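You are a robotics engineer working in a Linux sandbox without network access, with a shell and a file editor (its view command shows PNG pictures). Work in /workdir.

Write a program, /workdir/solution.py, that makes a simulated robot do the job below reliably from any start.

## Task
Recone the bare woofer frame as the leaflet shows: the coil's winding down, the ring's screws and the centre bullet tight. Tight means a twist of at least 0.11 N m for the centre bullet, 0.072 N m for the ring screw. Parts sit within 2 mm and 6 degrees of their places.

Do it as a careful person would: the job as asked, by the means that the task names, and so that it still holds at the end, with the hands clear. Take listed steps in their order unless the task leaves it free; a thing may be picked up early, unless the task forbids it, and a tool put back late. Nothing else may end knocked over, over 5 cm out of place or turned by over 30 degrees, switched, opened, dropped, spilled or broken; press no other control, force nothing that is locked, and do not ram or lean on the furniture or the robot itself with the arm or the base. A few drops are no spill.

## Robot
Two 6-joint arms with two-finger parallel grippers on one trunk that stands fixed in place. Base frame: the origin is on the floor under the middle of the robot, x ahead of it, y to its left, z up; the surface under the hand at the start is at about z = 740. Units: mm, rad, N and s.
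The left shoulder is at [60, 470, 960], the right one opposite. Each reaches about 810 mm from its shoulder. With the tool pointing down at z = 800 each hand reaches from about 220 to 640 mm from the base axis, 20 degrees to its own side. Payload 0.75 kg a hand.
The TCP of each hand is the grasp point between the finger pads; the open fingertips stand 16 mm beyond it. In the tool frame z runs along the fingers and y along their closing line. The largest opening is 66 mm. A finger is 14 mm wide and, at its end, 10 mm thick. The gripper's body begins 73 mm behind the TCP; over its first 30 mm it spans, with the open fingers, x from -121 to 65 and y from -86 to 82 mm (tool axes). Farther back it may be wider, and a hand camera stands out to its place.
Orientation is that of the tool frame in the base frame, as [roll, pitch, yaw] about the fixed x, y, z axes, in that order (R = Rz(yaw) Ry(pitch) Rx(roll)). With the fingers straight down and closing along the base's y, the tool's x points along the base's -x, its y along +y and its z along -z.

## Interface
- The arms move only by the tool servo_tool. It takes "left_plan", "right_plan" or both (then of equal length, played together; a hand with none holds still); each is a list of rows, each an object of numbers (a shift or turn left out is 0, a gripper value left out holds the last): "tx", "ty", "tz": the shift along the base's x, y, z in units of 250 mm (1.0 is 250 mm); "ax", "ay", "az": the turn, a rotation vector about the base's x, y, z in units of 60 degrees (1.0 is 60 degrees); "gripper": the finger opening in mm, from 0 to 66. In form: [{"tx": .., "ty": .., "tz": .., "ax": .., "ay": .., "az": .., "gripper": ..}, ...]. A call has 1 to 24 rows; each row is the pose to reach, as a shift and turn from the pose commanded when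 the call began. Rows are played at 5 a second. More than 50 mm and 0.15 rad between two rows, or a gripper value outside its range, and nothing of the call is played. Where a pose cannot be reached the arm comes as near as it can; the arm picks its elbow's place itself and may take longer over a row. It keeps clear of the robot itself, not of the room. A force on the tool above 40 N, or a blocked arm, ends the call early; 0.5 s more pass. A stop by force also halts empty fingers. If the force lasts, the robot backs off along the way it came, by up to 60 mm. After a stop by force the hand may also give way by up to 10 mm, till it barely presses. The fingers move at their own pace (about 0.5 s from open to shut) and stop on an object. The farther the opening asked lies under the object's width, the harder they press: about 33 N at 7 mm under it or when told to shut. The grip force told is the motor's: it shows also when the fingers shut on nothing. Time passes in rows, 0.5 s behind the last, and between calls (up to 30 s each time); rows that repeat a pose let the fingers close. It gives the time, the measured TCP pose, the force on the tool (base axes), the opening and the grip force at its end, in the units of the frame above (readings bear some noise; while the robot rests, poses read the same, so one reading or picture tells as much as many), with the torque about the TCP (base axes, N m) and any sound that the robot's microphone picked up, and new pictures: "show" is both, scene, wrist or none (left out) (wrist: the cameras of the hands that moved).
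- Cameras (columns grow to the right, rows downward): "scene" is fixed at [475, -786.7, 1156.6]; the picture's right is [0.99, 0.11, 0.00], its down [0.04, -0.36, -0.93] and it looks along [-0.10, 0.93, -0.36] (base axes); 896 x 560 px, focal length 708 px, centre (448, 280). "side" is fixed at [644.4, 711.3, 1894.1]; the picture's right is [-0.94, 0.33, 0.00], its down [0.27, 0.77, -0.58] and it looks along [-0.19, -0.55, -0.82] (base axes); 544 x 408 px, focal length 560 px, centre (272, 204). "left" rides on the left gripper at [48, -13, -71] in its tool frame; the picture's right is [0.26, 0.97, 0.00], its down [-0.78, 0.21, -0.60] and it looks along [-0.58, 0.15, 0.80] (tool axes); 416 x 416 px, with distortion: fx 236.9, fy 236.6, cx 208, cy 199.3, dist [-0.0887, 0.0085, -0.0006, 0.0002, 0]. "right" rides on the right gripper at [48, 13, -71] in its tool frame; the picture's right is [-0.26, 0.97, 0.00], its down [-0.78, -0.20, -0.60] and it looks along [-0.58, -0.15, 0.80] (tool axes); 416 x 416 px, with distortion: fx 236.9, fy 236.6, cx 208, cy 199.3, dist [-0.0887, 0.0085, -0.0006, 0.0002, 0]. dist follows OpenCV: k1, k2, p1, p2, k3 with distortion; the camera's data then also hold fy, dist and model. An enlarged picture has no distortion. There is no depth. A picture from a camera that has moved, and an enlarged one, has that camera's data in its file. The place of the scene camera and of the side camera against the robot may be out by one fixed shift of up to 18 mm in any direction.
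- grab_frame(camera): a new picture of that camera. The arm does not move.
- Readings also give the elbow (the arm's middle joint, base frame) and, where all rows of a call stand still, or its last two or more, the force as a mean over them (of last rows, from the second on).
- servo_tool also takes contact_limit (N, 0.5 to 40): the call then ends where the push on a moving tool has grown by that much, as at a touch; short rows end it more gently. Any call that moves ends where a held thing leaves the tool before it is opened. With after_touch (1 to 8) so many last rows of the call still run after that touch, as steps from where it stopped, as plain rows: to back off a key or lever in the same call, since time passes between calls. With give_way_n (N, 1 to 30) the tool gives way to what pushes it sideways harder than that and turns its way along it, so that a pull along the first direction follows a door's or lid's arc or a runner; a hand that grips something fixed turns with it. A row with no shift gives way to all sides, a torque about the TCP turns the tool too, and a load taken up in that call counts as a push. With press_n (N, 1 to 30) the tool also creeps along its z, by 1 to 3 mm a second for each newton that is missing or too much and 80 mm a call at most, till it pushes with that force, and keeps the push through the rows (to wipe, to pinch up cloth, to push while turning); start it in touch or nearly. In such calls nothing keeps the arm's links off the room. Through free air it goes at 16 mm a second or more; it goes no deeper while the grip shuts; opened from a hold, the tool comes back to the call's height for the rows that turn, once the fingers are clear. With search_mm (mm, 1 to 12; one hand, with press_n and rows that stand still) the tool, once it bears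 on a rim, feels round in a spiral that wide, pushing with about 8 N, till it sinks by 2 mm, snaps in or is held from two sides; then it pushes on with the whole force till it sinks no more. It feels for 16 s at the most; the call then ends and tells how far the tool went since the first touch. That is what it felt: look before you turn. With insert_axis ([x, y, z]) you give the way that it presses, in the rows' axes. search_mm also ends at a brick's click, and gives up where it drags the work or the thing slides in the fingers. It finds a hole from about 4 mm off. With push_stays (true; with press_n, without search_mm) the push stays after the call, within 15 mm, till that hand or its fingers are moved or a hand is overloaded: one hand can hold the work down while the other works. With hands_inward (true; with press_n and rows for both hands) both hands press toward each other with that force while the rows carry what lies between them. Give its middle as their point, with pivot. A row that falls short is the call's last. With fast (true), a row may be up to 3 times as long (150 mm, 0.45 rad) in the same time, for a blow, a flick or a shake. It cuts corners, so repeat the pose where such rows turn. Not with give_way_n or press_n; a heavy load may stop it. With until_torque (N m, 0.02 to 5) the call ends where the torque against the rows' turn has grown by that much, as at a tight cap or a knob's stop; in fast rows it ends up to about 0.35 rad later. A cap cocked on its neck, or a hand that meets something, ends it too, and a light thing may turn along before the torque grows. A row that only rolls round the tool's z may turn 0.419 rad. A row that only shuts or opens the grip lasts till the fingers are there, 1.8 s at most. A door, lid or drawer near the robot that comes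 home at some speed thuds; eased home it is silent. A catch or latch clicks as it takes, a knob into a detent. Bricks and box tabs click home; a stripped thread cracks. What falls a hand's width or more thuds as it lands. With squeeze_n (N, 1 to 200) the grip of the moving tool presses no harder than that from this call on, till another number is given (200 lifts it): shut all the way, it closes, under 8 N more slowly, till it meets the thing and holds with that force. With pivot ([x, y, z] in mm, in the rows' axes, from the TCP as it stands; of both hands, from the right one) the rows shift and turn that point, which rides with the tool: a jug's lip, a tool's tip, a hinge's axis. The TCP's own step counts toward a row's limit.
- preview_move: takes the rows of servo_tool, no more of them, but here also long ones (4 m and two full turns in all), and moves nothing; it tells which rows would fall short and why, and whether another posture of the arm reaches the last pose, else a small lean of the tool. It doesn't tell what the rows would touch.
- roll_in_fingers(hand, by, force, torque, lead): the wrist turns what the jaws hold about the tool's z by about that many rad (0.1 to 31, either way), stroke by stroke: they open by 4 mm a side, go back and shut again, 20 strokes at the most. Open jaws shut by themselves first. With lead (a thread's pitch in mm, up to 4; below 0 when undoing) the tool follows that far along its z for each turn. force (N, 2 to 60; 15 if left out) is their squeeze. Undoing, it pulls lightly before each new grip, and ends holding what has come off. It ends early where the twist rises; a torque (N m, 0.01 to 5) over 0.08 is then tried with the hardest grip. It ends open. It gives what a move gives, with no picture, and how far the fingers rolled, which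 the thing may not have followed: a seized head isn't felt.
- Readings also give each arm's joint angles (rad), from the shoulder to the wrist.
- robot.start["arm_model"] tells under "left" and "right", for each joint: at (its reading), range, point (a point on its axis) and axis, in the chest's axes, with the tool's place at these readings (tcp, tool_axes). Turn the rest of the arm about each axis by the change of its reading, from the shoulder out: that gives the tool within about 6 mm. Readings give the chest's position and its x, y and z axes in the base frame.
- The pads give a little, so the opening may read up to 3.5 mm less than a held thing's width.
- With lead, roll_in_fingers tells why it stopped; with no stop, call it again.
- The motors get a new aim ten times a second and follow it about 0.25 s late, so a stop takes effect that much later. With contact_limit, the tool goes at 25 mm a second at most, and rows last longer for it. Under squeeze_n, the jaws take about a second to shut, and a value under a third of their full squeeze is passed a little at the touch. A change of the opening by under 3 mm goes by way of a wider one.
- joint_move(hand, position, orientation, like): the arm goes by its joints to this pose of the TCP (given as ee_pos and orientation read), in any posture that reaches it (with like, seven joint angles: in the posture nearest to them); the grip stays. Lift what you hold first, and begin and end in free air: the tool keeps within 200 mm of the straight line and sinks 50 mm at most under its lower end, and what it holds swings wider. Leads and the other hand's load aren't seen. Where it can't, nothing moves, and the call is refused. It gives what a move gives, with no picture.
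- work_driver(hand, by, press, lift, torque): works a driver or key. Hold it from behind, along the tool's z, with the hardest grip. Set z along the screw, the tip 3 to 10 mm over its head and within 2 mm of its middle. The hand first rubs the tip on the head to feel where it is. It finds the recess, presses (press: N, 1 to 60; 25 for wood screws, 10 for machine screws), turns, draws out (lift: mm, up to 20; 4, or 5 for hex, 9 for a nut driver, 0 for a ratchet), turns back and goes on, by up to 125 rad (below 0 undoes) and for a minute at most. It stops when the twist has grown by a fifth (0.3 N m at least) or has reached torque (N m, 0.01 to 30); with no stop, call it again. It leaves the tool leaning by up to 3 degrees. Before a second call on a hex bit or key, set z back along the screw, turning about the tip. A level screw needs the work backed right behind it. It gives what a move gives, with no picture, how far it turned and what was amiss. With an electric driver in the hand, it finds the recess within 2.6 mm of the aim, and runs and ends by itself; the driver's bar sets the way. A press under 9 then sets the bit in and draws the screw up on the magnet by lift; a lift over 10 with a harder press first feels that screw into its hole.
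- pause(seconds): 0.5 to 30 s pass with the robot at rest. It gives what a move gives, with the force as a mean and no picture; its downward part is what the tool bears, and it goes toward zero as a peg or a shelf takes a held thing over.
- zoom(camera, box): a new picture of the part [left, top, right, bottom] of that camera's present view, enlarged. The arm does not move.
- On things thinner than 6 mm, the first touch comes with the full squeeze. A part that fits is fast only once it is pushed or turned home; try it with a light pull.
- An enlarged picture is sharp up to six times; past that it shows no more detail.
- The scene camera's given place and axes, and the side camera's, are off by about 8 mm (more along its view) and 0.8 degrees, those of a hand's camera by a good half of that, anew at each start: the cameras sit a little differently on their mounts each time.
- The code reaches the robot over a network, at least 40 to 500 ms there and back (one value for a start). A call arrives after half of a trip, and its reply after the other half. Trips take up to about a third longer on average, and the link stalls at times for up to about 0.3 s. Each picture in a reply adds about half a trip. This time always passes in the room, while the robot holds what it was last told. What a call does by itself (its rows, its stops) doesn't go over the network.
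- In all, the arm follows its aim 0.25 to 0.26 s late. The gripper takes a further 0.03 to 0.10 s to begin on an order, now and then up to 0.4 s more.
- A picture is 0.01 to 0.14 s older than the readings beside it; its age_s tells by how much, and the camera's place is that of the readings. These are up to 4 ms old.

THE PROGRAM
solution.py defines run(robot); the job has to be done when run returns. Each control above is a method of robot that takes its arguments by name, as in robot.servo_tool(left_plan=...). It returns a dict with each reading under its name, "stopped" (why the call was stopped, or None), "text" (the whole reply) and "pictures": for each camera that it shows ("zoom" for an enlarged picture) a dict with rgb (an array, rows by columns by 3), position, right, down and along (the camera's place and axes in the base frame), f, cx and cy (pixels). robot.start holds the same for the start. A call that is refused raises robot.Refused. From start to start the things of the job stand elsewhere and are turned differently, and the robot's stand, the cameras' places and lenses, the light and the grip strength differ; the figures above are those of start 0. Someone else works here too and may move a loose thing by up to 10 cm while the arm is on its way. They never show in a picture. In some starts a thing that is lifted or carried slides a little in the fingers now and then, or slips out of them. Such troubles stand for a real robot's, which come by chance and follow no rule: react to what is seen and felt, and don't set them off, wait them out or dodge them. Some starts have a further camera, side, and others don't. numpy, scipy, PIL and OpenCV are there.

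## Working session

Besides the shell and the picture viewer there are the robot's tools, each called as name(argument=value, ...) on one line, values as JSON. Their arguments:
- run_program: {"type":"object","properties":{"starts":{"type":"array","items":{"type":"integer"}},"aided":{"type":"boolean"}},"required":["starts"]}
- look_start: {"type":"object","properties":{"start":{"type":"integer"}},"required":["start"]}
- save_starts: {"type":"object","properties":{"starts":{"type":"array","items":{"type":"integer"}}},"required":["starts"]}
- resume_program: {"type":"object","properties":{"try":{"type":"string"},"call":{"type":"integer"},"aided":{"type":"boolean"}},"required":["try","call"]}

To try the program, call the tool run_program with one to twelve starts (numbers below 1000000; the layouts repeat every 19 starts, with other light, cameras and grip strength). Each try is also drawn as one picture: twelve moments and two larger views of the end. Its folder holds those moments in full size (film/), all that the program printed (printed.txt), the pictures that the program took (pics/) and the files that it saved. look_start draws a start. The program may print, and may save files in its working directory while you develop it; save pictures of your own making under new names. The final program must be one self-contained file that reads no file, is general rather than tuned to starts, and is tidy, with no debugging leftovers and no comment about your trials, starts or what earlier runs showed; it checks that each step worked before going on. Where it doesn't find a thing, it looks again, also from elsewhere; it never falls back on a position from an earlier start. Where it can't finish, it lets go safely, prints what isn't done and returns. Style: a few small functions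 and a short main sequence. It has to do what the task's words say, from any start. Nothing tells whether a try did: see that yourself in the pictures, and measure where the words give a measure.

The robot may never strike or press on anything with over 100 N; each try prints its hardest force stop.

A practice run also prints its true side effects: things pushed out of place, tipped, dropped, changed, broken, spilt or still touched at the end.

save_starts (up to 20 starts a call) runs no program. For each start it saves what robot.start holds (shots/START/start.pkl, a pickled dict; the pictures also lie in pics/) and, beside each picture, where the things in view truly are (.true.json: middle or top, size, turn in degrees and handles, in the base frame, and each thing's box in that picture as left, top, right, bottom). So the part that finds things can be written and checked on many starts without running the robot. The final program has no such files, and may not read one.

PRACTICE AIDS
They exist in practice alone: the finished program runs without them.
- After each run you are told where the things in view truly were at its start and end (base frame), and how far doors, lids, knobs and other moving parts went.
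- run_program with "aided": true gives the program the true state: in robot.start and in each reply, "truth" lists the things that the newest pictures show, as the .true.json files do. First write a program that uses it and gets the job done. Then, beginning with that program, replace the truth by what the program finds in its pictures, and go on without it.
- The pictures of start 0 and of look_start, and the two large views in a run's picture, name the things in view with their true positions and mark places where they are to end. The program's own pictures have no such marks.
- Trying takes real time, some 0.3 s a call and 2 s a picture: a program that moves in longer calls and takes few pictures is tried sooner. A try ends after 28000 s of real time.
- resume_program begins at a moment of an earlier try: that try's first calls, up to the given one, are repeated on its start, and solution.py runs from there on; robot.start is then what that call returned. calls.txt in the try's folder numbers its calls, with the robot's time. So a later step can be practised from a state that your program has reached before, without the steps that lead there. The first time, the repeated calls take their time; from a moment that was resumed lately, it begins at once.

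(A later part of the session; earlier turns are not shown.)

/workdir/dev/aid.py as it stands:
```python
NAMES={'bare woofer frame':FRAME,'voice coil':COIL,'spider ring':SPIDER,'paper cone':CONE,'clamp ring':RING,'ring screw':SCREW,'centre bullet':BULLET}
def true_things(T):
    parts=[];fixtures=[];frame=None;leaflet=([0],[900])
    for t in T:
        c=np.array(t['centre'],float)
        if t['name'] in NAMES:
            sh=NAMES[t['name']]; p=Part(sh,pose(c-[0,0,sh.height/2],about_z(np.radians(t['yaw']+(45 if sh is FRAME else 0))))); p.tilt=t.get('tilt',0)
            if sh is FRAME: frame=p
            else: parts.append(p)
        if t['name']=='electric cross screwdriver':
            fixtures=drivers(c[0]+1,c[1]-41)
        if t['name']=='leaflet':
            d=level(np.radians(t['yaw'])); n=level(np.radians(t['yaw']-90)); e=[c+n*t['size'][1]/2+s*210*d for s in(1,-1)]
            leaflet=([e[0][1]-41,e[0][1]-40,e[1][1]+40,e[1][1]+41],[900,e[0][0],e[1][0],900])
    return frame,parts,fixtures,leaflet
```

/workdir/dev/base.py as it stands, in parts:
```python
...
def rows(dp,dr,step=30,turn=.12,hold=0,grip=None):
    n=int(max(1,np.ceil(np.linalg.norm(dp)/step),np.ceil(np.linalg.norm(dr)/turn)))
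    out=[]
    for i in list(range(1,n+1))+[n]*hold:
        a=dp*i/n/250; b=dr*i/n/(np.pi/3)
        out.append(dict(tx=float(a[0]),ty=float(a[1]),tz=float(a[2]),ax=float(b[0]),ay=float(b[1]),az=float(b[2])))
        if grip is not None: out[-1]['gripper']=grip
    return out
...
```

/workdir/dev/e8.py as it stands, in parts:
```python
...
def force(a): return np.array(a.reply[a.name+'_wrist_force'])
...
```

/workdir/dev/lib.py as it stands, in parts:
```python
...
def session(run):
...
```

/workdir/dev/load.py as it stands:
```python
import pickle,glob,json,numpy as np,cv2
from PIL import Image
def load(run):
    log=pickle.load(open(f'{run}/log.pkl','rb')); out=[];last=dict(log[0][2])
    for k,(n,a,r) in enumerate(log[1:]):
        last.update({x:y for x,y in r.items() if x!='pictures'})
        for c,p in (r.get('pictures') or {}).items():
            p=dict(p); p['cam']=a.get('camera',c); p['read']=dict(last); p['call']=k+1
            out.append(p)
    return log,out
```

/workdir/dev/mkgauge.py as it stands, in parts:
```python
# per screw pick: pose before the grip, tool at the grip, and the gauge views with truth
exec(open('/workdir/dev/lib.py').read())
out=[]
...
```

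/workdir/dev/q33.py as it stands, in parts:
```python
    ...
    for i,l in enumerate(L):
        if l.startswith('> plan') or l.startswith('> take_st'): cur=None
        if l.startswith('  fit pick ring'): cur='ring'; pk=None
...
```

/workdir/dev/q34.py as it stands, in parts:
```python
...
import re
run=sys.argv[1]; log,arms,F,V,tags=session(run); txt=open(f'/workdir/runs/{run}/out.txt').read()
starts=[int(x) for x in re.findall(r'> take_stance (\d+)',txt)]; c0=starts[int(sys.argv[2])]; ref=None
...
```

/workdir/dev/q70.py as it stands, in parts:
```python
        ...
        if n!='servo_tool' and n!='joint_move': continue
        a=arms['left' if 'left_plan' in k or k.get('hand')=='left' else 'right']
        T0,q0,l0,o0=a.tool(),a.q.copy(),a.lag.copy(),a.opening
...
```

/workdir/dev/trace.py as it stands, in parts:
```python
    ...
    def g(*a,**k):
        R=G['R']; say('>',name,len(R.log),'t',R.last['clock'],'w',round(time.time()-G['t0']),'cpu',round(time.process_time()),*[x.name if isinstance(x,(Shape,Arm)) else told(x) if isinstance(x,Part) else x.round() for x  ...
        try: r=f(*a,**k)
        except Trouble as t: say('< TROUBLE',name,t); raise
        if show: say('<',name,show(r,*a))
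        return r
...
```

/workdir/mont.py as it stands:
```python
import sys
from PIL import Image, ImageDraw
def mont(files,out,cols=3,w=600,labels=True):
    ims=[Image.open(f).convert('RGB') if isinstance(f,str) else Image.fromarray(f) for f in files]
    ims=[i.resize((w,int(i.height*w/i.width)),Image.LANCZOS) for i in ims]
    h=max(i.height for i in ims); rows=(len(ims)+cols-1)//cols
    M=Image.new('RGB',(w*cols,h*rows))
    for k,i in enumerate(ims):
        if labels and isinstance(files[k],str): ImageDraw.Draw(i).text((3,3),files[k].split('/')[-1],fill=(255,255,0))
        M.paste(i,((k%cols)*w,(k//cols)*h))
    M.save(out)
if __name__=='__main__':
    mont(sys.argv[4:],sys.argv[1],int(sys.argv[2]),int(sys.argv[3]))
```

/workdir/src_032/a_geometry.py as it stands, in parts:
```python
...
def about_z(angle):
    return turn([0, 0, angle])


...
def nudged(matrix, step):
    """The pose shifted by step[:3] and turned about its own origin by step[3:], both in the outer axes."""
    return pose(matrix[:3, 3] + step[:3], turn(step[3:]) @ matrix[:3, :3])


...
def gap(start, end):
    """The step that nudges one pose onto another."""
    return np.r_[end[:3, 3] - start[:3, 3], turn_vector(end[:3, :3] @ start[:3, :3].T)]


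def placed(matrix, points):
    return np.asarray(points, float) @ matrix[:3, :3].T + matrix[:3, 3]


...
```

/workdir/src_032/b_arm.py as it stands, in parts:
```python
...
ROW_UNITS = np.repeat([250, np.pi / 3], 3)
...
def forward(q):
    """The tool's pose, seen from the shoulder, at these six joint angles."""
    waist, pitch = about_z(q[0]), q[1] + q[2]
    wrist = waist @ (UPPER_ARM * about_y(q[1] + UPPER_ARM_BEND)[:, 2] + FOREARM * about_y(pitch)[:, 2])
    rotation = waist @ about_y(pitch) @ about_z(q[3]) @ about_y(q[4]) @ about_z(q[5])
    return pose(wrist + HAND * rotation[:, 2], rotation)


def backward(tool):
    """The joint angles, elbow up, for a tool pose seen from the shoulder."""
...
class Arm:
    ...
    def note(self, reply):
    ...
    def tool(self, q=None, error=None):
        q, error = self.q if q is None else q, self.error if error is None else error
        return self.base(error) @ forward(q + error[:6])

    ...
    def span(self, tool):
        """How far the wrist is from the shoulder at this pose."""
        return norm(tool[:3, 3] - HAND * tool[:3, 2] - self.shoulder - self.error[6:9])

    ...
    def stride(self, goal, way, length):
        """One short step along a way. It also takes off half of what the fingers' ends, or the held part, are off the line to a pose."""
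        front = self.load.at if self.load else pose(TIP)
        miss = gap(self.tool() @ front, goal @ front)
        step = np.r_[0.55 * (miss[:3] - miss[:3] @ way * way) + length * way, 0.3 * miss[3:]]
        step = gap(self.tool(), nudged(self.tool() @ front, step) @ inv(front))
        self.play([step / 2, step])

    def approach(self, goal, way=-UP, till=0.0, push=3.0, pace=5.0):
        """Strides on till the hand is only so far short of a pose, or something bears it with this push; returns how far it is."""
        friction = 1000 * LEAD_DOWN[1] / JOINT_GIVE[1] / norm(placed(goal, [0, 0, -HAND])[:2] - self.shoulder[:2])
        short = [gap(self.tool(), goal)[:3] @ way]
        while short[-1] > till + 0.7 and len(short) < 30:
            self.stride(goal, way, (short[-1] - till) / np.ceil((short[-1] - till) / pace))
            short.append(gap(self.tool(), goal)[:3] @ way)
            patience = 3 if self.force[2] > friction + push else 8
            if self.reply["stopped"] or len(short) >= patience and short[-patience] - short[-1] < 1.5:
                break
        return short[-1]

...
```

```bash
cd /workdir && export OMP_NUM_THREADS=1 OPENBLAS_NUM_THREADS=1; cat > dev/mkstride.py <<'E'
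# all servo calls: q, lag before/after, commanded step; sequences of strides
exec(open('/workdir/dev/lib.py').read())
import re
out=[]
for run in sys.argv[1:]:
    log,arms,F,V,tags=session(run); seqs=[]; cur=[]; what=''
    for l in open(f'runs/{run}/out.txt'):
        if l.startswith('> pick'): what=l.split()[10]
        if l.startswith('> take_st'): what='stance'
        if l.startswith('      c '): m=re.match(r' +c (\d+) (\S+) \[(.*?)\]',l); cur.append((int(m[1]),float(m[2]),np.array(m[3].split(),float)))
        if l.startswith('    approach'): seqs.append((what,l.split()[1],cur)); cur=[]
    for what,who,cur in seqs:
        if not cur: continue
        c0=cur[0][0]; name='left' if 'left_plan' in log[c0][1] else 'right'; a=arms[name]; rows=[]
        p=max(i for i in range(c0) if name+'_plan' in log[i][1] or log[i][1].get('hand')==name)
        a.note(log[p][2]); rows.append(dict(q=a.q.copy(),lag=a.lag.copy(),F=a.force.copy(),M=np.array(a.reply[name+'_moment']),ang=np.array(a.angles),clock=log[p][2]['clock']))
        for c,length,miss in cur:
            r=log[c][1][name+'_plan'][-1]; a.note(log[c][2])
            rows.append(dict(q=a.q.copy(),lag=a.lag.copy(),F=a.force.copy(),M=np.array(a.reply[name+'_moment']),ang=np.array(a.angles),step=np.array([r[x] for x in('tx','ty','tz','ax','ay','az')])*ROW_UNITS,miss=miss,length=length,call=c,clock=log[c][2]['clock']))
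        out.append(dict(run=run,what=what,who=who,arm=name,rows=rows,span=a.span(a.tool())))
pickle.dump(out,open('dev/stride.pkl','wb')); print(len(out))
E
python3 dev/mkstride.py $(cd runs; ls -d 032_*)
cat > dev/q73.py <<'E'
exec(open('/workdir/dev/lib.py').read())
S=pickle.load(open('dev/stride.pkl','rb'))
# lateral error at the end of first insert approach
from collections import defaultdict
E=defaultdict(list); prev=None
for i,s in enumerate(S):
    first=s['who']=='insert' and i+1<len(S) and S[i+1]['who']=='insert' and S[i+1]['rows'][1]['call']==s['rows'][-1]['call']+1
    if first or s['who']=='take_stance':
        r=s['rows'][-1]; e=r['miss']@about_z(r['q'][0]); E[s['what']].append([*e,s['span'],len(s['rows'])-1,np.degrees(np.pi-r['q'][1]-r['q'][2]-r['q'][4])])
for k,v in E.items():
    v=np.array(v); print(k,len(v),'mean',v[:,:3].mean(0),'rms',np.sqrt((v[:,:3]**2).mean(0)),'span',v[:,3].mean().round(),'n',v[:,4].mean())
v=np.vstack(list(E.values()))
for a,b in((300,480),(480,520),(520,550),(550,600)):
    w=v[(v[:,3]>a)&(v[:,3]<b)]; print(a,b,len(w),np.sqrt((w[:,:3]**2).mean(0)))
# command identity
X=[];Y=[];N=[]
for s in S:
    R=s['rows']; n=[]
    for a,b in zip(R,R[1:]):
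        if b['F'][2]>7 or a['F'][2]>7: n.append(np.full(6,np.nan)); continue
        c=a['q']+a['lag']; dc=backward(nudged(forward(c),b['step']))-c; X.append([dc,b['q']-a['q'],b['lag']-a['lag'],a['lag'],b['lag']]); n.append(b['q']-a['q']+b['lag']-a['lag']-dc)
    N+= [(x,y) for x,y in zip(n,n[1:])]
X=np.array(X)*1000; N=np.array(N)*1000; N=N[np.isfinite(N).all(axis=(1,2))]
for j in range(5):
    A=np.c_[X[:,0,j],X[:,2,j],np.ones(len(X))]; k=np.linalg.lstsq(A,X[:,1,j],rcond=None)[0]
    print(j,'dq = %.2f dc %+.2f dlag %+.2f'%tuple(k),'res',np.std(X[:,1,j]-A@k).round(2),'noise',N[:,0,j].std().round(2),'mean',N[:,0,j].mean().round(2),'autocorr',np.corrcoef(N[:,0,j],N[:,1,j])[0,1].round(2),
      'lag when +',X[X[:,1,j]>1.5,4,j].mean().round(1),X[X[:,1,j]>1.5,4,j].std().round(1),'-',X[X[:,1,j]<-1.5,4,j].mean().round(1),X[X[:,1,j]<-1.5,4,j].std().round(1))
print(np.corrcoef(N[:,0,:5].T).round(2))
E
python3 dev/q73.py 2>&1 | grep -v Warn
```

```text
506
coil 24 mean [-0.41  0.04 -0.18] rms [1.52 0.8  0.72] span 513.0 n 5.375
spider 12 mean [-0.55  0.2  -0.59] rms [1.23 0.58 0.91] span 535.0 n 6.083333333333333
cone 12 mean [-0.53 -0.16 -0.54] rms [1.23 0.59 1.07] span 536.0 n 6.0
ring 46 mean [-0.1  -0.04 -0.57] rms [1.   0.64 1.3 ] span 531.0 n 5.434782608695652
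screw 59 mean [-0.2   0.01 -0.42] rms [1.14 0.62 0.99] span 517.0 n 5.677966101694915
stance 48 mean [-0.17  0.22  0.18] rms [1.1  0.52 0.84] span 514.0 n 5.666666666666667
bullet 15 mean [ 0.1  -0.07 -0.16] rms [1.31 0.45 0.66] span 524.0 n 5.0
300 480 32 [0.85 0.66 0.85]
480 520 55 [1.1  0.63 0.93]
520 550 68 [1.11 0.53 0.77]
550 600 61 [1.42 0.65 1.28]
0 dq = 0.78 dc -0.04 dlag +0.00 res 0.99 noise 1.81 mean 0.04 autocorr -0.37 lag when + 1.1 1.0 - -1.0 1.2
1 dq = 1.04 dc -0.13 dlag -0.62 res 2.69 noise 4.23 mean -0.14 autocorr -0.35 lag when + 16.2 3.3 - 9.2 10.8
2 dq = 0.96 dc -0.14 dlag +0.84 res 3.82 noise 6.03 mean 0.44 autocorr -0.32 lag when + 5.8 4.2 - -6.0 5.3
3 dq = 1.11 dc +0.20 dlag -0.07 res 2.5 noise 3.24 mean -0.04 autocorr -0.2 lag when + 1.4 1.6 - -1.6 1.5
4 dq = 1.06 dc -0.07 dlag +0.32 res 4.26 noise 5.5 mean -0.19 autocorr -0.32 lag when + 0.1 4.0 - -4.5 2.3
[[ 1.   -0.02 -0.05 -0.34  0.03]
 [-0.02  1.   -0.54  0.03  0.55]
 [-0.05 -0.54  1.   -0.03 -0.88]
 [-0.34  0.03 -0.03  1.    0.04]
 [ 0.03  0.55 -0.88  0.04  1.  ]]
```

```bash
cd /workdir && export OMP_NUM_THREADS=1 OPENBLAS_NUM_THREADS=1; cat > dev/q74.py <<'E'
exec(open('/workdir/dev/lib.py').read())
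S=pickle.load(open('dev/stride.pkl','rb'))
rows=[]
for s in S:
    R=s['rows']
    for i in range(1,len(R)):
        a,b=R[i-1],R[i]
        if b['F'][2]>6.5 or a['F'][2]>6.5 or s['who']=='pick' : continue
        Rz=about_z(a['q'][0]); tip=lambda q:placed(forward(q),[0,0,25])
        d=(tip(b['q'])-tip(a['q']))@Rz; c=(placed(nudged(forward(a['q']),b['step']),[0,0,25])-tip(a['q']))@Rz
        if d[2]>-.3 and i>2 and b['miss'][2]>5 and b['length']<3.01: continue
        prev=(placed(nudged(forward(a['q']),a['step']),[0,0,25])-tip(a['q']))@Rz if 'step' in a else np.zeros(3)
        rows.append(np.r_[d,c,a['lag'][:5]*1000,prev,s['span'],i,b['miss']@Rz,b['lag'][:5]*1000])
X=np.array(rows); print(len(X))
def fit(y,cols,names,m=None):
    m=np.ones(len(X),bool) if m is None else m; A=np.c_[X[m][:,cols],np.ones(m.sum())]; k=np.linalg.lstsq(A,X[m,y],rcond=None)[0]
    print(m.sum(),' '.join('%+.3f %s'%z for z in zip(k,names+['1'])),'res %.2f of %.2f'%(np.std(X[m,y]-A@k),X[m,y].std()))
fit(0,[3,5],['cr','cz'])
fit(0,[3,5,7,8,10],['cr','cz','l1','l2','l4'])
fit(0,[3,5,7,8,10,11,13],['cr','cz','l1','l2','l4','pr','pz'])
for lo,hi in((300,490),(490,540),(540,600)): fit(0,[3,5,7,8,10],['cr','cz','l1','l2','l4'],(X[:,14]>lo)&(X[:,14]<hi))
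for i in (1,2,3,4,5,6): fit(0,[3,5,7,8,10],['cr','cz','l1','l2','l4'],X[:,15]==i); print('   err rms',np.sqrt((X[X[:,15]==i,16:18]**2).mean(0)),X[X[:,15]==i,16].mean())
for lo,hi in((0,2),(2,3.2),(3.2,6)): fit(0,[3,5,7,8,10],['cr','cz','l1','l2','l4'],(-X[:,5]>lo)&(-X[:,5]<hi))
print('tangential'); fit(1,[4,6,9],['ct','l0','l3'])
print('z'); fit(2,[3,5,7,8,10],['cr','cz','l1','l2','l4'])
E
python3 dev/q74.py 2>&1 | grep -v Warn
```

```text
1662
1662 +0.810 cr +0.168 cz +0.491 1 res 1.00 of 1.17
1662 +0.402 cr +0.051 cz -0.012 l1 -0.108 l2 -0.124 l4 +0.133 1 res 0.88 of 1.17
1662 +0.374 cr +0.053 cz -0.013 l1 -0.100 l2 -0.113 l4 +0.126 pr +0.005 pz +0.179 1 res 0.88 of 1.17
263 +0.149 cr +0.021 cz -0.016 l1 -0.101 l2 -0.098 l4 +0.157 1 res 0.81 of 1.05
593 +0.554 cr +0.045 cz -0.015 l1 -0.100 l2 -0.153 l4 +0.024 1 res 0.90 of 1.19
806 +0.407 cr +0.072 cz -0.012 l1 -0.117 l2 -0.119 l4 +0.257 1 res 0.86 of 1.19
334 +0.627 cr +0.078 cz -0.022 l1 -0.122 l2 -0.110 l4 +0.491 1 res 0.89 of 1.28
   err rms [1.33 0.75] -0.26311456920104886
315 +0.348 cr +0.143 cz -0.013 l1 -0.118 l2 -0.101 l4 +0.595 1 res 0.86 of 1.15
   err rms [1.35 0.62] -0.4572863636971923
296 +0.263 cr -0.004 cz +0.006 l1 -0.101 l2 -0.155 l4 -0.432 1 res 0.88 of 1.12
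   err rms [1.32 0.61] -0.4264928439337859
279 +0.222 cr +0.113 cz -0.017 l1 -0.125 l2 -0.145 l4 +0.475 1 res 0.94 of 1.26
   err rms [1.27 0.6 ] -0.2698774018263842
242 +0.171 cr -0.040 cz -0.008 l1 -0.107 l2 -0.129 l4 -0.152 1 res 0.78 of 1.04
   err rms [1.24 0.57] -0.06325333223909903
126 +0.578 cr -0.110 cz -0.015 l1 -0.100 l2 -0.109 l4 -0.231 1 res 0.75 of 1.09
   err rms [1.05 0.6 ] 0.09670198974681012
125 +0.370 cr -0.393 cz -0.008 l1 -0.083 l2 -0.056 l4 -0.437 1 res 0.69 of 0.94
584 +0.337 cr -0.012 cz +0.005 l1 -0.109 l2 -0.112 l4 -0.192 1 res 0.77 of 1.07
953 +0.421 cr +0.011 cz -0.017 l1 -0.111 l2 -0.142 l4 -0.042 1 res 0.95 of 1.23
tangential
1662 +0.530 ct +0.093 l0 +0.010 l3 +0.012 1 res 0.40 of 0.48
z
1662 -0.204 cr +1.120 cz -0.084 l1 -0.070 l2 +0.033 l4 +2.117 1 res 1.30 of 1.81
```

```bash
cd /workdir && export OMP_NUM_THREADS=1 OPENBLAS_NUM_THREADS=1; cat > dev/q75.py <<'E'
exec(open('/workdir/dev/lib.py').read())
S=pickle.load(open('dev/stride.pkl','rb'))
# noise in Cartesian terms at the TCP; lag histograms
N=[];L=[]
for s in S:
    R=s['rows']; n=[]
    for a,b in zip(R,R[1:]):
        if b['F'][2]>7 or a['F'][2]>7: continue
        c=a['q']+a['lag']; want=nudged(forward(c),b['step']); g=gap(want,forward(b['q']+b['lag'])); Rz=about_z(a['q'][0]); N.append(np.r_[g[:3]@Rz,g[3:]@Rz*1000,s['span']]); L.append(np.r_[b['lag'][:5]*1000,(b['q']-a['q'])[:5]*1000,s['span']])
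N=np.array(N); L=np.array(L); print('std',N[:,:6].std(0)); print(np.corrcoef(N[:,:6].T).round(2))
for j,w in((1,4),(2,2),(4,1)):
    print('joint',j)
    for nm,m in(('+',L[:,5+j]>1),('0',abs(L[:,5+j])<=1),('-',L[:,5+j]<-1)): print('  ',nm,np.histogram(L[m,j],np.arange(-9,10)*w)[0])
# zero-step calls
for run in ('032_start57','032_start64'):
    log,arms,F,V,tags=session(run); Z=[]
    for c,(n,k,r) in enumerate(log):
        if n!='servo_tool' and n!='joint_move': continue
        a=arms['left' if 'left_plan' in k or k.get('hand')=='left' else 'right']; q0,l0,o0=a.q.copy(),a.lag.copy(),a.opening; a.note(r); rows=k.get(a.name+'_plan',[{'tx':1}])
        if all(x.get(y,0)==0 for x in rows for y in('tx','ty','tz','ax','ay','az')) and (a.tool()[2,3]>880 or abs(o0-a.opening)<1): Z.append(np.r_[a.q-q0,a.lag-l0]*1000)
    Z=np.array(Z); print(len(Z),'zero calls dq',Z[:,:5].std(0),Z[:,:5].mean(0),'dlag',Z[:,6:11].std(0))
E
python3 dev/q75.py 2>&1 | grep -v Warn
```

```text
std [1.08 0.9  2.01 2.48 5.24 2.78]
[[ 1.    0.06  0.75 -0.01 -0.67  0.06]
 [ 0.06  1.    0.05  0.16 -0.03  0.45]
 [ 0.75  0.05  1.   -0.03 -0.79  0.05]
 [-0.01  0.16 -0.03  1.    0.02 -0.25]
 [-0.67 -0.03 -0.79  0.02  1.   -0.07]
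 [ 0.06  0.45  0.05 -0.25 -0.07  1.  ]]
joint 1
   + [  0   0   0   0   0   0   0   0   0   1  10 132 892 848 168  20  10   4]
   0 [ 1  0  0  0  2  1  1  0  3  2  9 30 84 64 16 11  9  3]
   - [ 0  0  1  0  1  0  0  1  0  0  3  4 12  5  0  1  0  0]
joint 2
   + [  0   0   0   5  11  23  24  38  44  66  88 127 343 309  40   1   0   0]
   0 [ 0  0  0 11 28 36 49 62 72 76 84 75 68 48  3  0  0  0]
   - [  0   0  20 107 148  78  62  43  42  37  25  27  26   9   2   0   0   0]
joint 4
   + [ 0  0  3  9 21  9  9 15 10  4 10  4  9 10 14  1  1  0]
   0 [ 0  1 12 28 38 19  8 16  8  6  9 10 18 11 13  3  0  0]
   - [  1  11 292 750 621 116  46  33  22  22  22  20  34  26   9   3   0   0]
120 zero calls dq [0.96 1.9  1.6  1.91 1.43] [-0.13 -0.15  0.41  0.01 -0.11] dlag [1.29 3.47 2.56 1.35 1.5 ]
35 zero calls dq [2.13 3.72 3.05 1.89 2.83] [ 0.33 -1.8   1.09 -0.01 -0.25] dlag [1.28 5.68 5.55 2.46 3.45]
```

```bash
cd /workdir; wc -l src/*.py; cat src/a_geometry.py src/b_arm.py src/c_parts.py
```

```text
   91 src/a_geometry.py
  181 src/b_arm.py
  149 src/c_parts.py
  137 src/d_vision.py
  149 src/e_finding.py
  194 src/f_planning.py
   69 src/g_calibrate.py
  109 src/h_survey.py
  243 src/i_handling.py
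   60 src/z_main.py
 1382 total
"""Recone the woofer: coil, spider, cone, clamp ring, four screws, centre bullet.

The arms' readings are off by millimetres and degrees, so each arm is first calibrated on the woofer
frame with its hand camera. Parts are located, on the bench and in the fingers, by fitting their outlines.
Lengths are in mm; poses are 4 x 4 matrices in the base frame.
"""
from contextlib import suppress
from dataclasses import dataclass
from itertools import combinations, islice, product, zip_longest

import cv2
import numpy as np
from scipy.optimize import least_squares, linear_sum_assignment
from scipy.spatial.transform import Rotation

BENCH = 740.0
RIM = 805.0
UP = np.array([0.0, 0.0, 1.0])
CHANCE = np.random.default_rng(0)
inv, norm = np.linalg.inv, np.linalg.norm


class Trouble(Exception):
    """A step could not be done."""


# ---------------------------------------------------------------- geometry

def turn(vector):
    return cv2.Rodrigues(np.array(vector, float))[0]


def turn_vector(rotation):
    return Rotation.from_matrix(rotation).as_rotvec()


def about_y(angle):
    return turn([0, angle, 0])


def about_z(angle):
    return turn([0, 0, angle])


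def pose(position=(0, 0, 0), rotation=None):
    matrix = np.eye(4)
    matrix[:3, 3] = position
    if rotation is not None:
        matrix[:3, :3] = rotation
    return matrix


def nudged(matrix, step):
    """The pose shifted by step[:3] and turned about its own origin by step[3:], both in the outer axes."""
    return pose(matrix[:3, 3] + step[:3], turn(step[3:]) @ matrix[:3, :3])


def shifted(matrix, shift):
    return pose(matrix[:3, 3] + shift, matrix[:3, :3])


def gap(start, end):
    """The step that nudges one pose onto another."""
    return np.r_[end[:3, 3] - start[:3, 3], turn_vector(end[:3, :3] @ start[:3, :3].T)]


def placed(matrix, points):
    return np.asarray(points, float) @ matrix[:3, :3].T + matrix[:3, 3]


def heading(vector):
    return np.arctan2(vector[1], vector[0])


def level(angle):
    return np.stack([np.cos(angle), np.sin(angle), np.zeros_like(angle)], -1)


def wrapped(angle, period=2 * np.pi):
    return (angle + period / 2) % period - period / 2


def post(x, y, top, radius=0.0, depth=0.0, width=0.0):
    """An upright obstacle: all that lies within the radius of a rectangle."""
    return x, y, top, radius, depth / 2, width / 2


def hand_down(yaw, tilt=0.0):
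    """Fingers down, leaning by tilt about their closing line so that they point toward yaw."""
    return about_z(yaw) @ about_y(np.pi - tilt)


# ---------------------------------------------------------------- arms

UPPER_ARM, UPPER_ARM_BEND, FOREARM, HAND = 305.85, 0.196, 300.0, 199.8
REACH = 597.0
JOINT_GIVE = np.array([4.0, 7.5, 5.0, 25.0, 13.0, 0.0]) / 1000  # rad of lag for each N m
LEAD_UP = np.array([1.5, 8.0, 5.0, 2.0, 4.0, 2.0]) / 1000  # lag at which friction lets a joint go
LEAD_DOWN = np.array([1.5, 22.0, 5.0, 2.0, 4.0, 2.0]) / 1000
EASE = np.array([0, -30.5, -6.5, 0, 0, 0]) / 1000  # how far the command is ahead where friction bears none of the arm's weight
TIP = np.array([3.3, 0, 16])  # the middle of the fingers' ends
ROW_UNITS = np.repeat([250, np.pi / 3], 3)
DEGREE = np.pi / 180
ERROR_SPREAD = np.r_[np.array([1, 1, 1, 3, 3, 3]) * DEGREE, [4.0] * 3, [0.5 * DEGREE] * 2, [4.0] * 3, [0.5 * DEGREE] * 3]


def forward(q):
    """The tool's pose, seen from the shoulder, at these six joint angles."""
    waist, pitch = about_z(q[0]), q[1] + q[2]
    wrist = waist @ (UPPER_ARM * about_y(q[1] + UPPER_ARM_BEND)[:, 2] + FOREARM * about_y(pitch)[:, 2])
    rotation = waist @ about_y(pitch) @ about_z(q[3]) @ about_y(q[4]) @ about_z(q[5])
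    return pose(wrist + HAND * rotation[:, 2], rotation)


def backward(tool):
    """The joint angles, elbow up, for a tool pose seen from the shoulder."""
    wrist = tool[:3, 3] - HAND * tool[:3, 2]
    span = min(norm(wrist), UPPER_ARM + FOREARM - 1e-3)
    bend = np.arccos((span ** 2 - UPPER_ARM ** 2 - FOREARM ** 2) / (2 * UPPER_ARM * FOREARM))
    upper = np.arctan2(norm(wrist[:2]), wrist[2]) - np.arctan2(FOREARM * np.sin(bend), UPPER_ARM + FOREARM * np.cos(bend))
    rest = (about_z(heading(wrist)) @ about_y(upper + bend)).T @ tool[:3, :3]
    return np.array([heading(wrist), upper - UPPER_ARM_BEND, bend + UPPER_ARM_BEND, heading(rest[:, 2]),
                     np.arccos(np.clip(rest[2, 2], -1, 1)), np.arctan2(rest[2, 1], -rest[2, 0])])


def jacobian(q):
    return np.array([gap(forward(q), forward(q + step)) for step in np.eye(6) * 1e-5]).T / 1e-5


def lead(travel):
    """How far the command must run ahead of joints that are to travel this way."""
    return np.where(travel > 0, LEAD_UP, LEAD_DOWN) * np.clip(travel / 0.004, -1, 1)


def camera_pose(picture):
    axes = np.array([picture["right"], picture["down"], picture["along"]]).T
    return pose(picture["position"], Rotation.from_matrix(axes).as_matrix())


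class Arm:
    """One arm. Its poses are true ones: the readings, corrected by the calibrated errors."""

    def __init__(self, robot, name):
        self.robot, self.name = robot, name
        self.side = 1 if name == "left" else -1
        self.shoulder = np.array(robot.start["arm_model"][name]["point"][1]) + robot.start["chest position"]
        self.error = np.zeros(len(ERROR_SPREAD))
        self.load, self.sightings, self.resting = None, [], False
        self.lens = robot.start["pictures"][name]
        self.note(robot.start)
        self.command = forward(self.q)
        self.mount = inv(shifted(forward(self.q), self.shoulder)) @ camera_pose(self.lens)

    def note(self, reply):
        rotation = Rotation.from_euler("xyz", reply[self.name + "_orientation"]).as_matrix()
        self.q = backward(pose(reply[self.name + "_ee_pos"] - self.shoulder, rotation))
        self.opening, self.angles = reply[self.name + "_gripper_width"], list(reply[self.name + "_joint angles"])
        self.reply, self.force = reply, np.array(reply[self.name + "_wrist_force"])
        moment = reply[self.name + "_moment"] - np.cross(HAND * rotation[:, 2], self.force) / 1000
        self.lag = -JOINT_GIVE * (jacobian(self.q).T @ np.r_[self.force / 1000, moment])
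        return reply

    def base(self, error):
        return pose(self.shoulder + error[6:9], turn([error[9], error[10], 0]))

    def tool(self, q=None, error=None):
        q, error = self.q if q is None else q, self.error if error is None else error
        return self.base(error) @ forward(q + error[:6])

    def eye(self, error=None):
        """The hand camera's pose in the tool frame."""
        return nudged(self.mount, (self.error if error is None else error)[11:])

    def joints(self, tool):
        return backward(inv(self.base(self.error)) @ tool) - self.error[:6]

    def span(self, tool):
        """How far the wrist is from the shoulder at this pose."""
        return norm(tool[:3, 3] - HAND * tool[:3, 2] - self.shoulder - self.error[6:9])

    def awkwardness(self, tool):
        """Small where the arm is at ease in this pose, and infinite where it is out of reach."""
        if not 200 < self.span(tool) < REACH:
            return np.inf
        q = self.joints(tool)
        if q[1] > 1.2 or abs(q[3]) > 1.6 or not 0.3 < q[4] < 2.1 or abs(q[5]) > 2.85:
            return np.inf
        return 0.03 * abs(q[3]) + 0.015 * abs(q[5]) + 0.3 * max(0, (self.span(tool) - 555) / 30) ** 2

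    def play(self, steps, gripper=None, **options):
        """Plays rows given as steps, in mm and rad, from the present command."""
        rows = [dict(zip(("tx", "ty", "tz", "ax", "ay", "az"), map(float, step / ROW_UNITS))) for step in steps]
        if gripper is not None:
            rows = [dict(row, gripper=float(gripper)) for row in rows]
        reply = self.note(self.robot.servo_tool(**{self.name + "_plan": rows}, **options))
        self.command = nudged(self.command, steps[-1])
        if self.load and self.opening < 0.35 * self.load.shape.width:
            lost, self.load = self.load, None
            raise Trouble(f"the {lost.shape.name} slipped out of the fingers")
        return reply

    def order(self, command, like):
        """Commands a pose outright, as the arm reads it. Only from here to the next stop is the command known exactly."""
        position, angles = command[:3, 3] + self.shoulder, Rotation.from_matrix(command[:3, :3]).as_euler("xyz")
        self.note(self.robot.joint_move(hand=self.name, position=position.tolist(), orientation=angles.tolist(), like=like))
        self.command = command

    def follow(self, path, **options):
        """Plays a path of joint angles, leading each joint so that friction does not bend it."""
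        for first in range(0, len(path), 22):
            part, command = [self.q] + path[first:first + 22], forward(self.q + self.lag)
            steps = [gap(command, forward(b + lead((b - a) * len(path)))) for a, b in zip(part, part[1:])]
            if self.play([steps[0] / 2] + steps + steps[-1:], **options)["stopped"]:
                return False
        return True

    def line(self, goal, pace=25.0, start=None):
        start = self.tool() if start is None else start
        step = gap(start, goal)
        count = int(max(norm(step[:3]) / pace, norm(step[3:]) / 0.09)) + 1
        return [self.joints(nudged(start, step * (i + 1) / count)) for i in range(count)]

    def arc(self, goal, start=None):
        start, end = self.q if start is None else self.joints(start), self.joints(goal)
        poses = [forward(q) for q in np.linspace(start, end, 9)]
        steps = np.array([gap(a, b) for a, b in zip(poses, poses[1:])])
        count = int(8 * max(norm(steps[:, :3], axis=1).max() / 28, norm(steps[:, 3:], axis=1).max() / 0.11)) + 1
        return list(np.linspace(start, end, count + 1)[1:])

    def move(self, goal, pace=25.0, **options):
        return self.follow(self.line(goal, pace), **options)

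    def stride(self, goal, way, length):
        """One short step along a way. It also takes off half of what the fingers' ends, or the held part, are off the line to a pose."""
        front = self.load.at if self.load else pose(TIP)
        miss = gap(self.tool() @ front, goal @ front)
        step = np.r_[0.55 * (miss[:3] - miss[:3] @ way * way) + length * way, 0.3 * miss[3:]]
        step = gap(self.tool(), nudged(self.tool() @ front, step) @ inv(front))
        self.play([step / 2, step])

    def approach(self, goal, way=-UP, till=0.0, push=3.0, pace=5.0):
        """Strides on till the hand is only so far short of a pose, or something bears it with this push; returns how far it is."""
        friction = 1000 * LEAD_DOWN[1] / JOINT_GIVE[1] / norm(placed(goal, [0, 0, -HAND])[:2] - self.shoulder[:2])
        short = [gap(self.tool(), goal)[:3] @ way]
        while short[-1] > till + 0.7 and len(short) < 30:
            self.stride(goal, way, (short[-1] - till) / np.ceil((short[-1] - till) / pace))
            short.append(gap(self.tool(), goal)[:3] @ way)
            patience = 3 if self.force[2] > friction + push else 8
            if self.reply["stopped"] or len(short) >= patience and short[-patience] - short[-1] < 1.5:
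                break
        return short[-1]

    def hover(self, goal):
        """Homes in on a near pose by waist and wrist. The shoulder is only urged toward its height, so that a touch bends nothing."""
        weights = np.array([1, 1, 0.5, 15, 15, 15])
        for count in range(4):
            miss = gap(self.tool(), goal)
            if count and norm(miss[:2]) < 0.7 and miss[2] > -3:
                break
            effect = jacobian(self.q + self.error[:6]) * [1, 0, 0, 1, 1, 1] * weights[:, None]
            travel = np.clip(np.linalg.lstsq(effect, miss * [1, 1, 0, 1, 1, 1] * weights, rcond=None)[0], -0.03, 0.03)
            aim = self.q + travel + EASE * (0.3 + self.span(goal) / 760)
            aim[1:3] += np.clip(-0.006 * miss[2], -0.011, 0.023), self.joints(goal)[2] - self.q[2]
            led, eased = (gap(self.command, forward(aim + share * lead(travel))) for share in (1, 0))
            self.play([led, led, eased])

    def relax(self):
        """Stops pushing: the command goes to where the arm is."""
        self.follow([self.q])

    def grip(self, opening, **options):
        return self.play([np.zeros(6)] * 2, gripper=opening, **options)


# ---------------------------------------------------------------- the parts

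# Edge colours are mixes of red, green and blue that rise where an outline is crossed outward.
BRIGHTER = np.array([1, 1, 1]) / 3
GREENER = np.array([-1, 1, 0.0])
BLUER = np.array([-0.5, -0.5, 1])
NEAR, FAR, ALL = 1, -1, 0

# Tones are greenness, blueness and brightness against the bench's: their middles and their spreads.
BARE = (0, 0, 0), (0.07, 0.07, 0.7)
BLACK = (-0.16, 0.07, -0.85), (0.12, 0.12, 0.5)
RED = (-1.07, -0.5, -0.3), (0.35, 0.3, 1)
YELLOW = (-0.38, -0.97, -0.5), (0.2, 0.3, 1)
AMBER = (-0.47, -0.68, -0.5), (0.15, 0.22, 0.8)
WOOD = (-0.39, -0.45, -0.05), (0.12, 0.15, 0.5)
STEEL = (-0.14, 0.05, 0), (0.08, 0.07, 0.7)
PAPER = (-0.17, 0, 0.25), (0.08, 0.1, 0.4)


def silhouette(body, eye, spacing):
    """Points round a convex turned body as seen from eye, and the outward normals of the planes of sight there."""
    rims = np.vstack([radius * level(np.linspace(0, 2 * np.pi, 32, endpoint=False)) + z * UP for radius, z in body])
    axes = np.linalg.svd([rims.mean(axis=0) - eye])[2]
    seen = (rims - eye) @ axes.T
    corners = rims[cv2.convexHull(np.float32(seen[:, 1:] / seen[:, :1]), returnPoints=False)[:, 0]]
    sides = np.roll(corners, -1, axis=0) - corners
    ends = np.cumsum(norm(sides @ axes[1:].T, axis=1))
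    along = np.interp(np.arange(0, ends[-1], spacing), np.r_[0, ends], np.arange(len(ends) + 1))
    which = along.astype(int)
    points = corners[which] + (along - which)[:, None] * sides[which]
    normals = np.cross(points - eye, sides[which])
    return points, normals * np.sign(normals @ (eye - rims.mean(axis=0)))[:, None]


@dataclass(eq=False)
class Shape:
    """A turned part, with its origin under its middle. Heights in the woofer count from the frame's foot."""
    name: str
    radius: float
    height: float
    mark: tuple  # its tone, and the height and the two radii at which that shows from above
    circles: list = ()  # edges: radius, z, side that shows, colour, and a middle if off the axis
    bodies: list = ()  # convex bodies whose silhouettes show, the upper first, each as its corners (radius, z)
    holes: tuple = ()  # how many there are on the hole circle, their height and the colour that stands out there
    least: float = 0.4  # the share of its outline that must be found
    stands: float = 0  # how high over the bench it waits
    leans: float = 0  # and how far from level
    lies: float = 0  # the tilt at which it lies if it can fall over
    slant: float = 0.55  # how far the hand may lean in the woofer
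    grip_height: float = 0  # where the fingers end on it
    width: float = 0  # how wide it is there
    entry: float = 0  # the height of its bottom where it first meets the woofer
    seat: float = 0  # where it comes to rest
    drop: float = -3  # how high over that the fingers stop lowering it
    proud: float = 2.5  # how high over it they may be held up
    push: float = 3  # how hard they then push
    home: float = 0  # where it is tight, if it has a thread
    thread: float = 0  # the angle that takes it there
    sunk: float = 0  # how much of it the woofer then hides
    turn_height: float = 0  # where in the woofer the fingers end as they begin to turn it
    torque: float = 0  # the twist that it must hold against, over and above the wrist's friction of about 0.13 N m
    pace: float = 0  # the angle of a row in trying that
    cinch: float = 0  # and the angle by which it is then turned on

    def hull(self):
        rim = self.radius * level(np.linspace(0, 2 * np.pi, 16, endpoint=False))
        return np.vstack([rim, rim + self.height * UP])

    def resting(self, spot, headings):
        """The poses in which it can stand or lie over a spot."""
        yield pose(spot)
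        for angle in np.linspace(0, 2 * np.pi, headings * bool(self.lies), endpoint=False):
            lowest = (np.vstack(self.bodies) @ [-np.sin(self.lies), np.cos(self.lies)]).min()
            yield pose(spot - self.height / 2 * level(angle) - lowest * UP, about_z(angle) @ about_y(self.lies))

    def outline(self, eye, lowest=0):
        """Points on the edges seen from eye, the outward normals of the planes of sight there, and their colours."""
        points, normals, colours = [np.zeros((0, 3))], [np.zeros((0, 3))], []
        for radius, z, side, colour, *middle in self.circles:
            outward = level(np.linspace(0, 2 * np.pi, int(24 + 2 * radius), endpoint=False))
            spots = radius * outward + z * UP + sum(middle)
            across = np.cross(np.cross(UP, outward), eye - spots) * np.sign(eye[2] - z)
            seen = side * np.sum(outward * (eye - spots), axis=1) * (eye[2] - z) >= 0 if side else np.full(len(spots), eye[2] > z)
            points += [spots[seen]]
            normals += [across[seen]]
            colours += [colour] * seen.sum()
        for body in self.bodies:
            spots, across = silhouette(body, eye, self.radius / 8)
            seen = ((spots - eye) @ normals[-1].T > 0).any(axis=1) | (body is self.bodies[0])
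            points += [spots[seen]]
            normals += [across[seen]]
            colours += [GREENER] * seen.sum()
        shown = np.vstack(points)[:, 2] >= lowest
        return np.vstack(points)[shown], np.vstack(normals)[shown], np.array(colours)[shown]


HOLE_CIRCLE = 68.0
HOLES = HOLE_CIRCLE * level(np.pi / 4 * np.arange(8))
INSERTS = HOLES[::2]
FRAME = Shape("frame", 75, 72, (BLACK, 65, 63, 74),
              [(74.7, 65, FAR, BRIGHTER), (74.7, 54, NEAR, BRIGHTER)]
              + [(4.66, 65, ALL, -BRIGHTER, spot) for spot in INSERTS] + [(3.26, 65, ALL, BRIGHTER, spot) for spot in INSERTS],
              holes=(4, 65, -BLUER))
COIL = Shape("coil", 14.5, 40, (AMBER, 39, 11, 15),
             [(12.4, 40, ALL, BRIGHTER)], [[(14.3, 0.5), (14.3, 40)]],
             lies=1.571, slant=0.6, grip_height=27, width=28.6, entry=26, seat=12, sunk=15)
SPIDER = Shape("spider", 29, 8, (YELLOW, 4, 16, 28),
               [(28.6, 2, FAR, BLUER), (28.7, 0.3, NEAR, BLUER), (18.5, 8, ALL, -BRIGHTER), (15, 8, ALL, BRIGHTER)],
               stands=10, slant=0.45, grip_height=3.3, width=37, entry=52, seat=34)
CONE = Shape("cone", 61.5, 28, (BLACK, 20, 28, 60),
             [(61.2, 22, FAR, BRIGHTER), (61.2, 19.5, NEAR, BRIGHTER), (21, 28, ALL, -BRIGHTER), (18.5, 28, ALL, BRIGHTER)],
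             stands=4, leans=0.2, slant=0.45, grip_height=17, width=42, entry=52, seat=42, sunk=23)
RING = Shape("ring", 75, 8, (RED, 6, 60, 74),
             [(74.8, 7.6, FAR, GREENER), (74.8, 0, NEAR, GREENER), (58.6, 7.6, NEAR, -GREENER), (58.6, 0, FAR, -GREENER)]
             + [(3.3, 7.6, NEAR, BRIGHTER, spot) for spot in HOLES],
             holes=(8, 7.6, -BRIGHTER), grip_height=1.5, width=16.2, entry=72, seat=65, drop=2.5, proud=3.3)
RINGED_FRAME = Shape("frame", 75, 78, (RED, 72, 60, 74), [(radius, z + 65, *rest) for radius, z, *rest in RING.circles],
                     holes=(8, 72.6, -BRIGHTER))
HOLE = Shape("hole", 3.2, 0, (RED, 0, 3, 6), [(3.15, 0, ALL, BRIGHTER)], least=0.55)
SCREW = Shape("screw", 4.5, 18, (STEEL, 15, 0, 4.5), [(3.6, 18, ALL, BRIGHTER), (2.85, 18, ALL, BRIGHTER)],
              [[(4.5, 14), (4.5, 17.1), (3.6, 18)], [(1.5, 0), (2.47, 1.1), (2.47, 14)]],
              least=0.6, lies=1.42, slant=1.1, grip_height=13, width=8.6, entry=73, seat=64, proud=4.5, push=0.5,
              home=59, thread=38.2, sunk=13, turn_height=75.5, torque=0.03, pace=0.4, cinch=2.4)
BULLET = Shape("bullet", 11.5, 74, (STEEL, 64, 0, 10), bodies=[[(11.5, 0), (11.5, 59), (10, 65), (6.2, 70.5), (2, 74)]],
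               least=0.3, lies=1.571, slant=0.9, grip_height=48, width=23, entry=52, seat=30, home=26, thread=25, sunk=46,
               turn_height=80, torque=0.06, pace=0.06, cinch=0.12)


class Part:
    """A thing of the job, where it was last seen, and how much of it is hidden from below."""

    def __init__(self, shape, at, sunk=0):
        self.shape, self.at, self.sunk, self.turned = shape, at, sunk, 0.0

    def middle(self):
        return placed(self.at, self.shape.height / 2 * UP)

    def hull(self):
        return placed(self.at, self.shape.hull())

    def post(self):
        return post(*self.middle()[:2], self.hull()[:, 2].max(), norm((self.hull() - self.middle())[:, :2], axis=1).max())

    def like_poses(self):
        """Its pose, turned about its axis in the ways that make no difference."""
        count = self.shape.holes[0] if self.shape.holes else 36 if abs(self.at[2, 2]) > 0.9 else 2
        return [self.at @ pose(rotation=about_z(2 * np.pi * i / count)) for i in range(count)]
```

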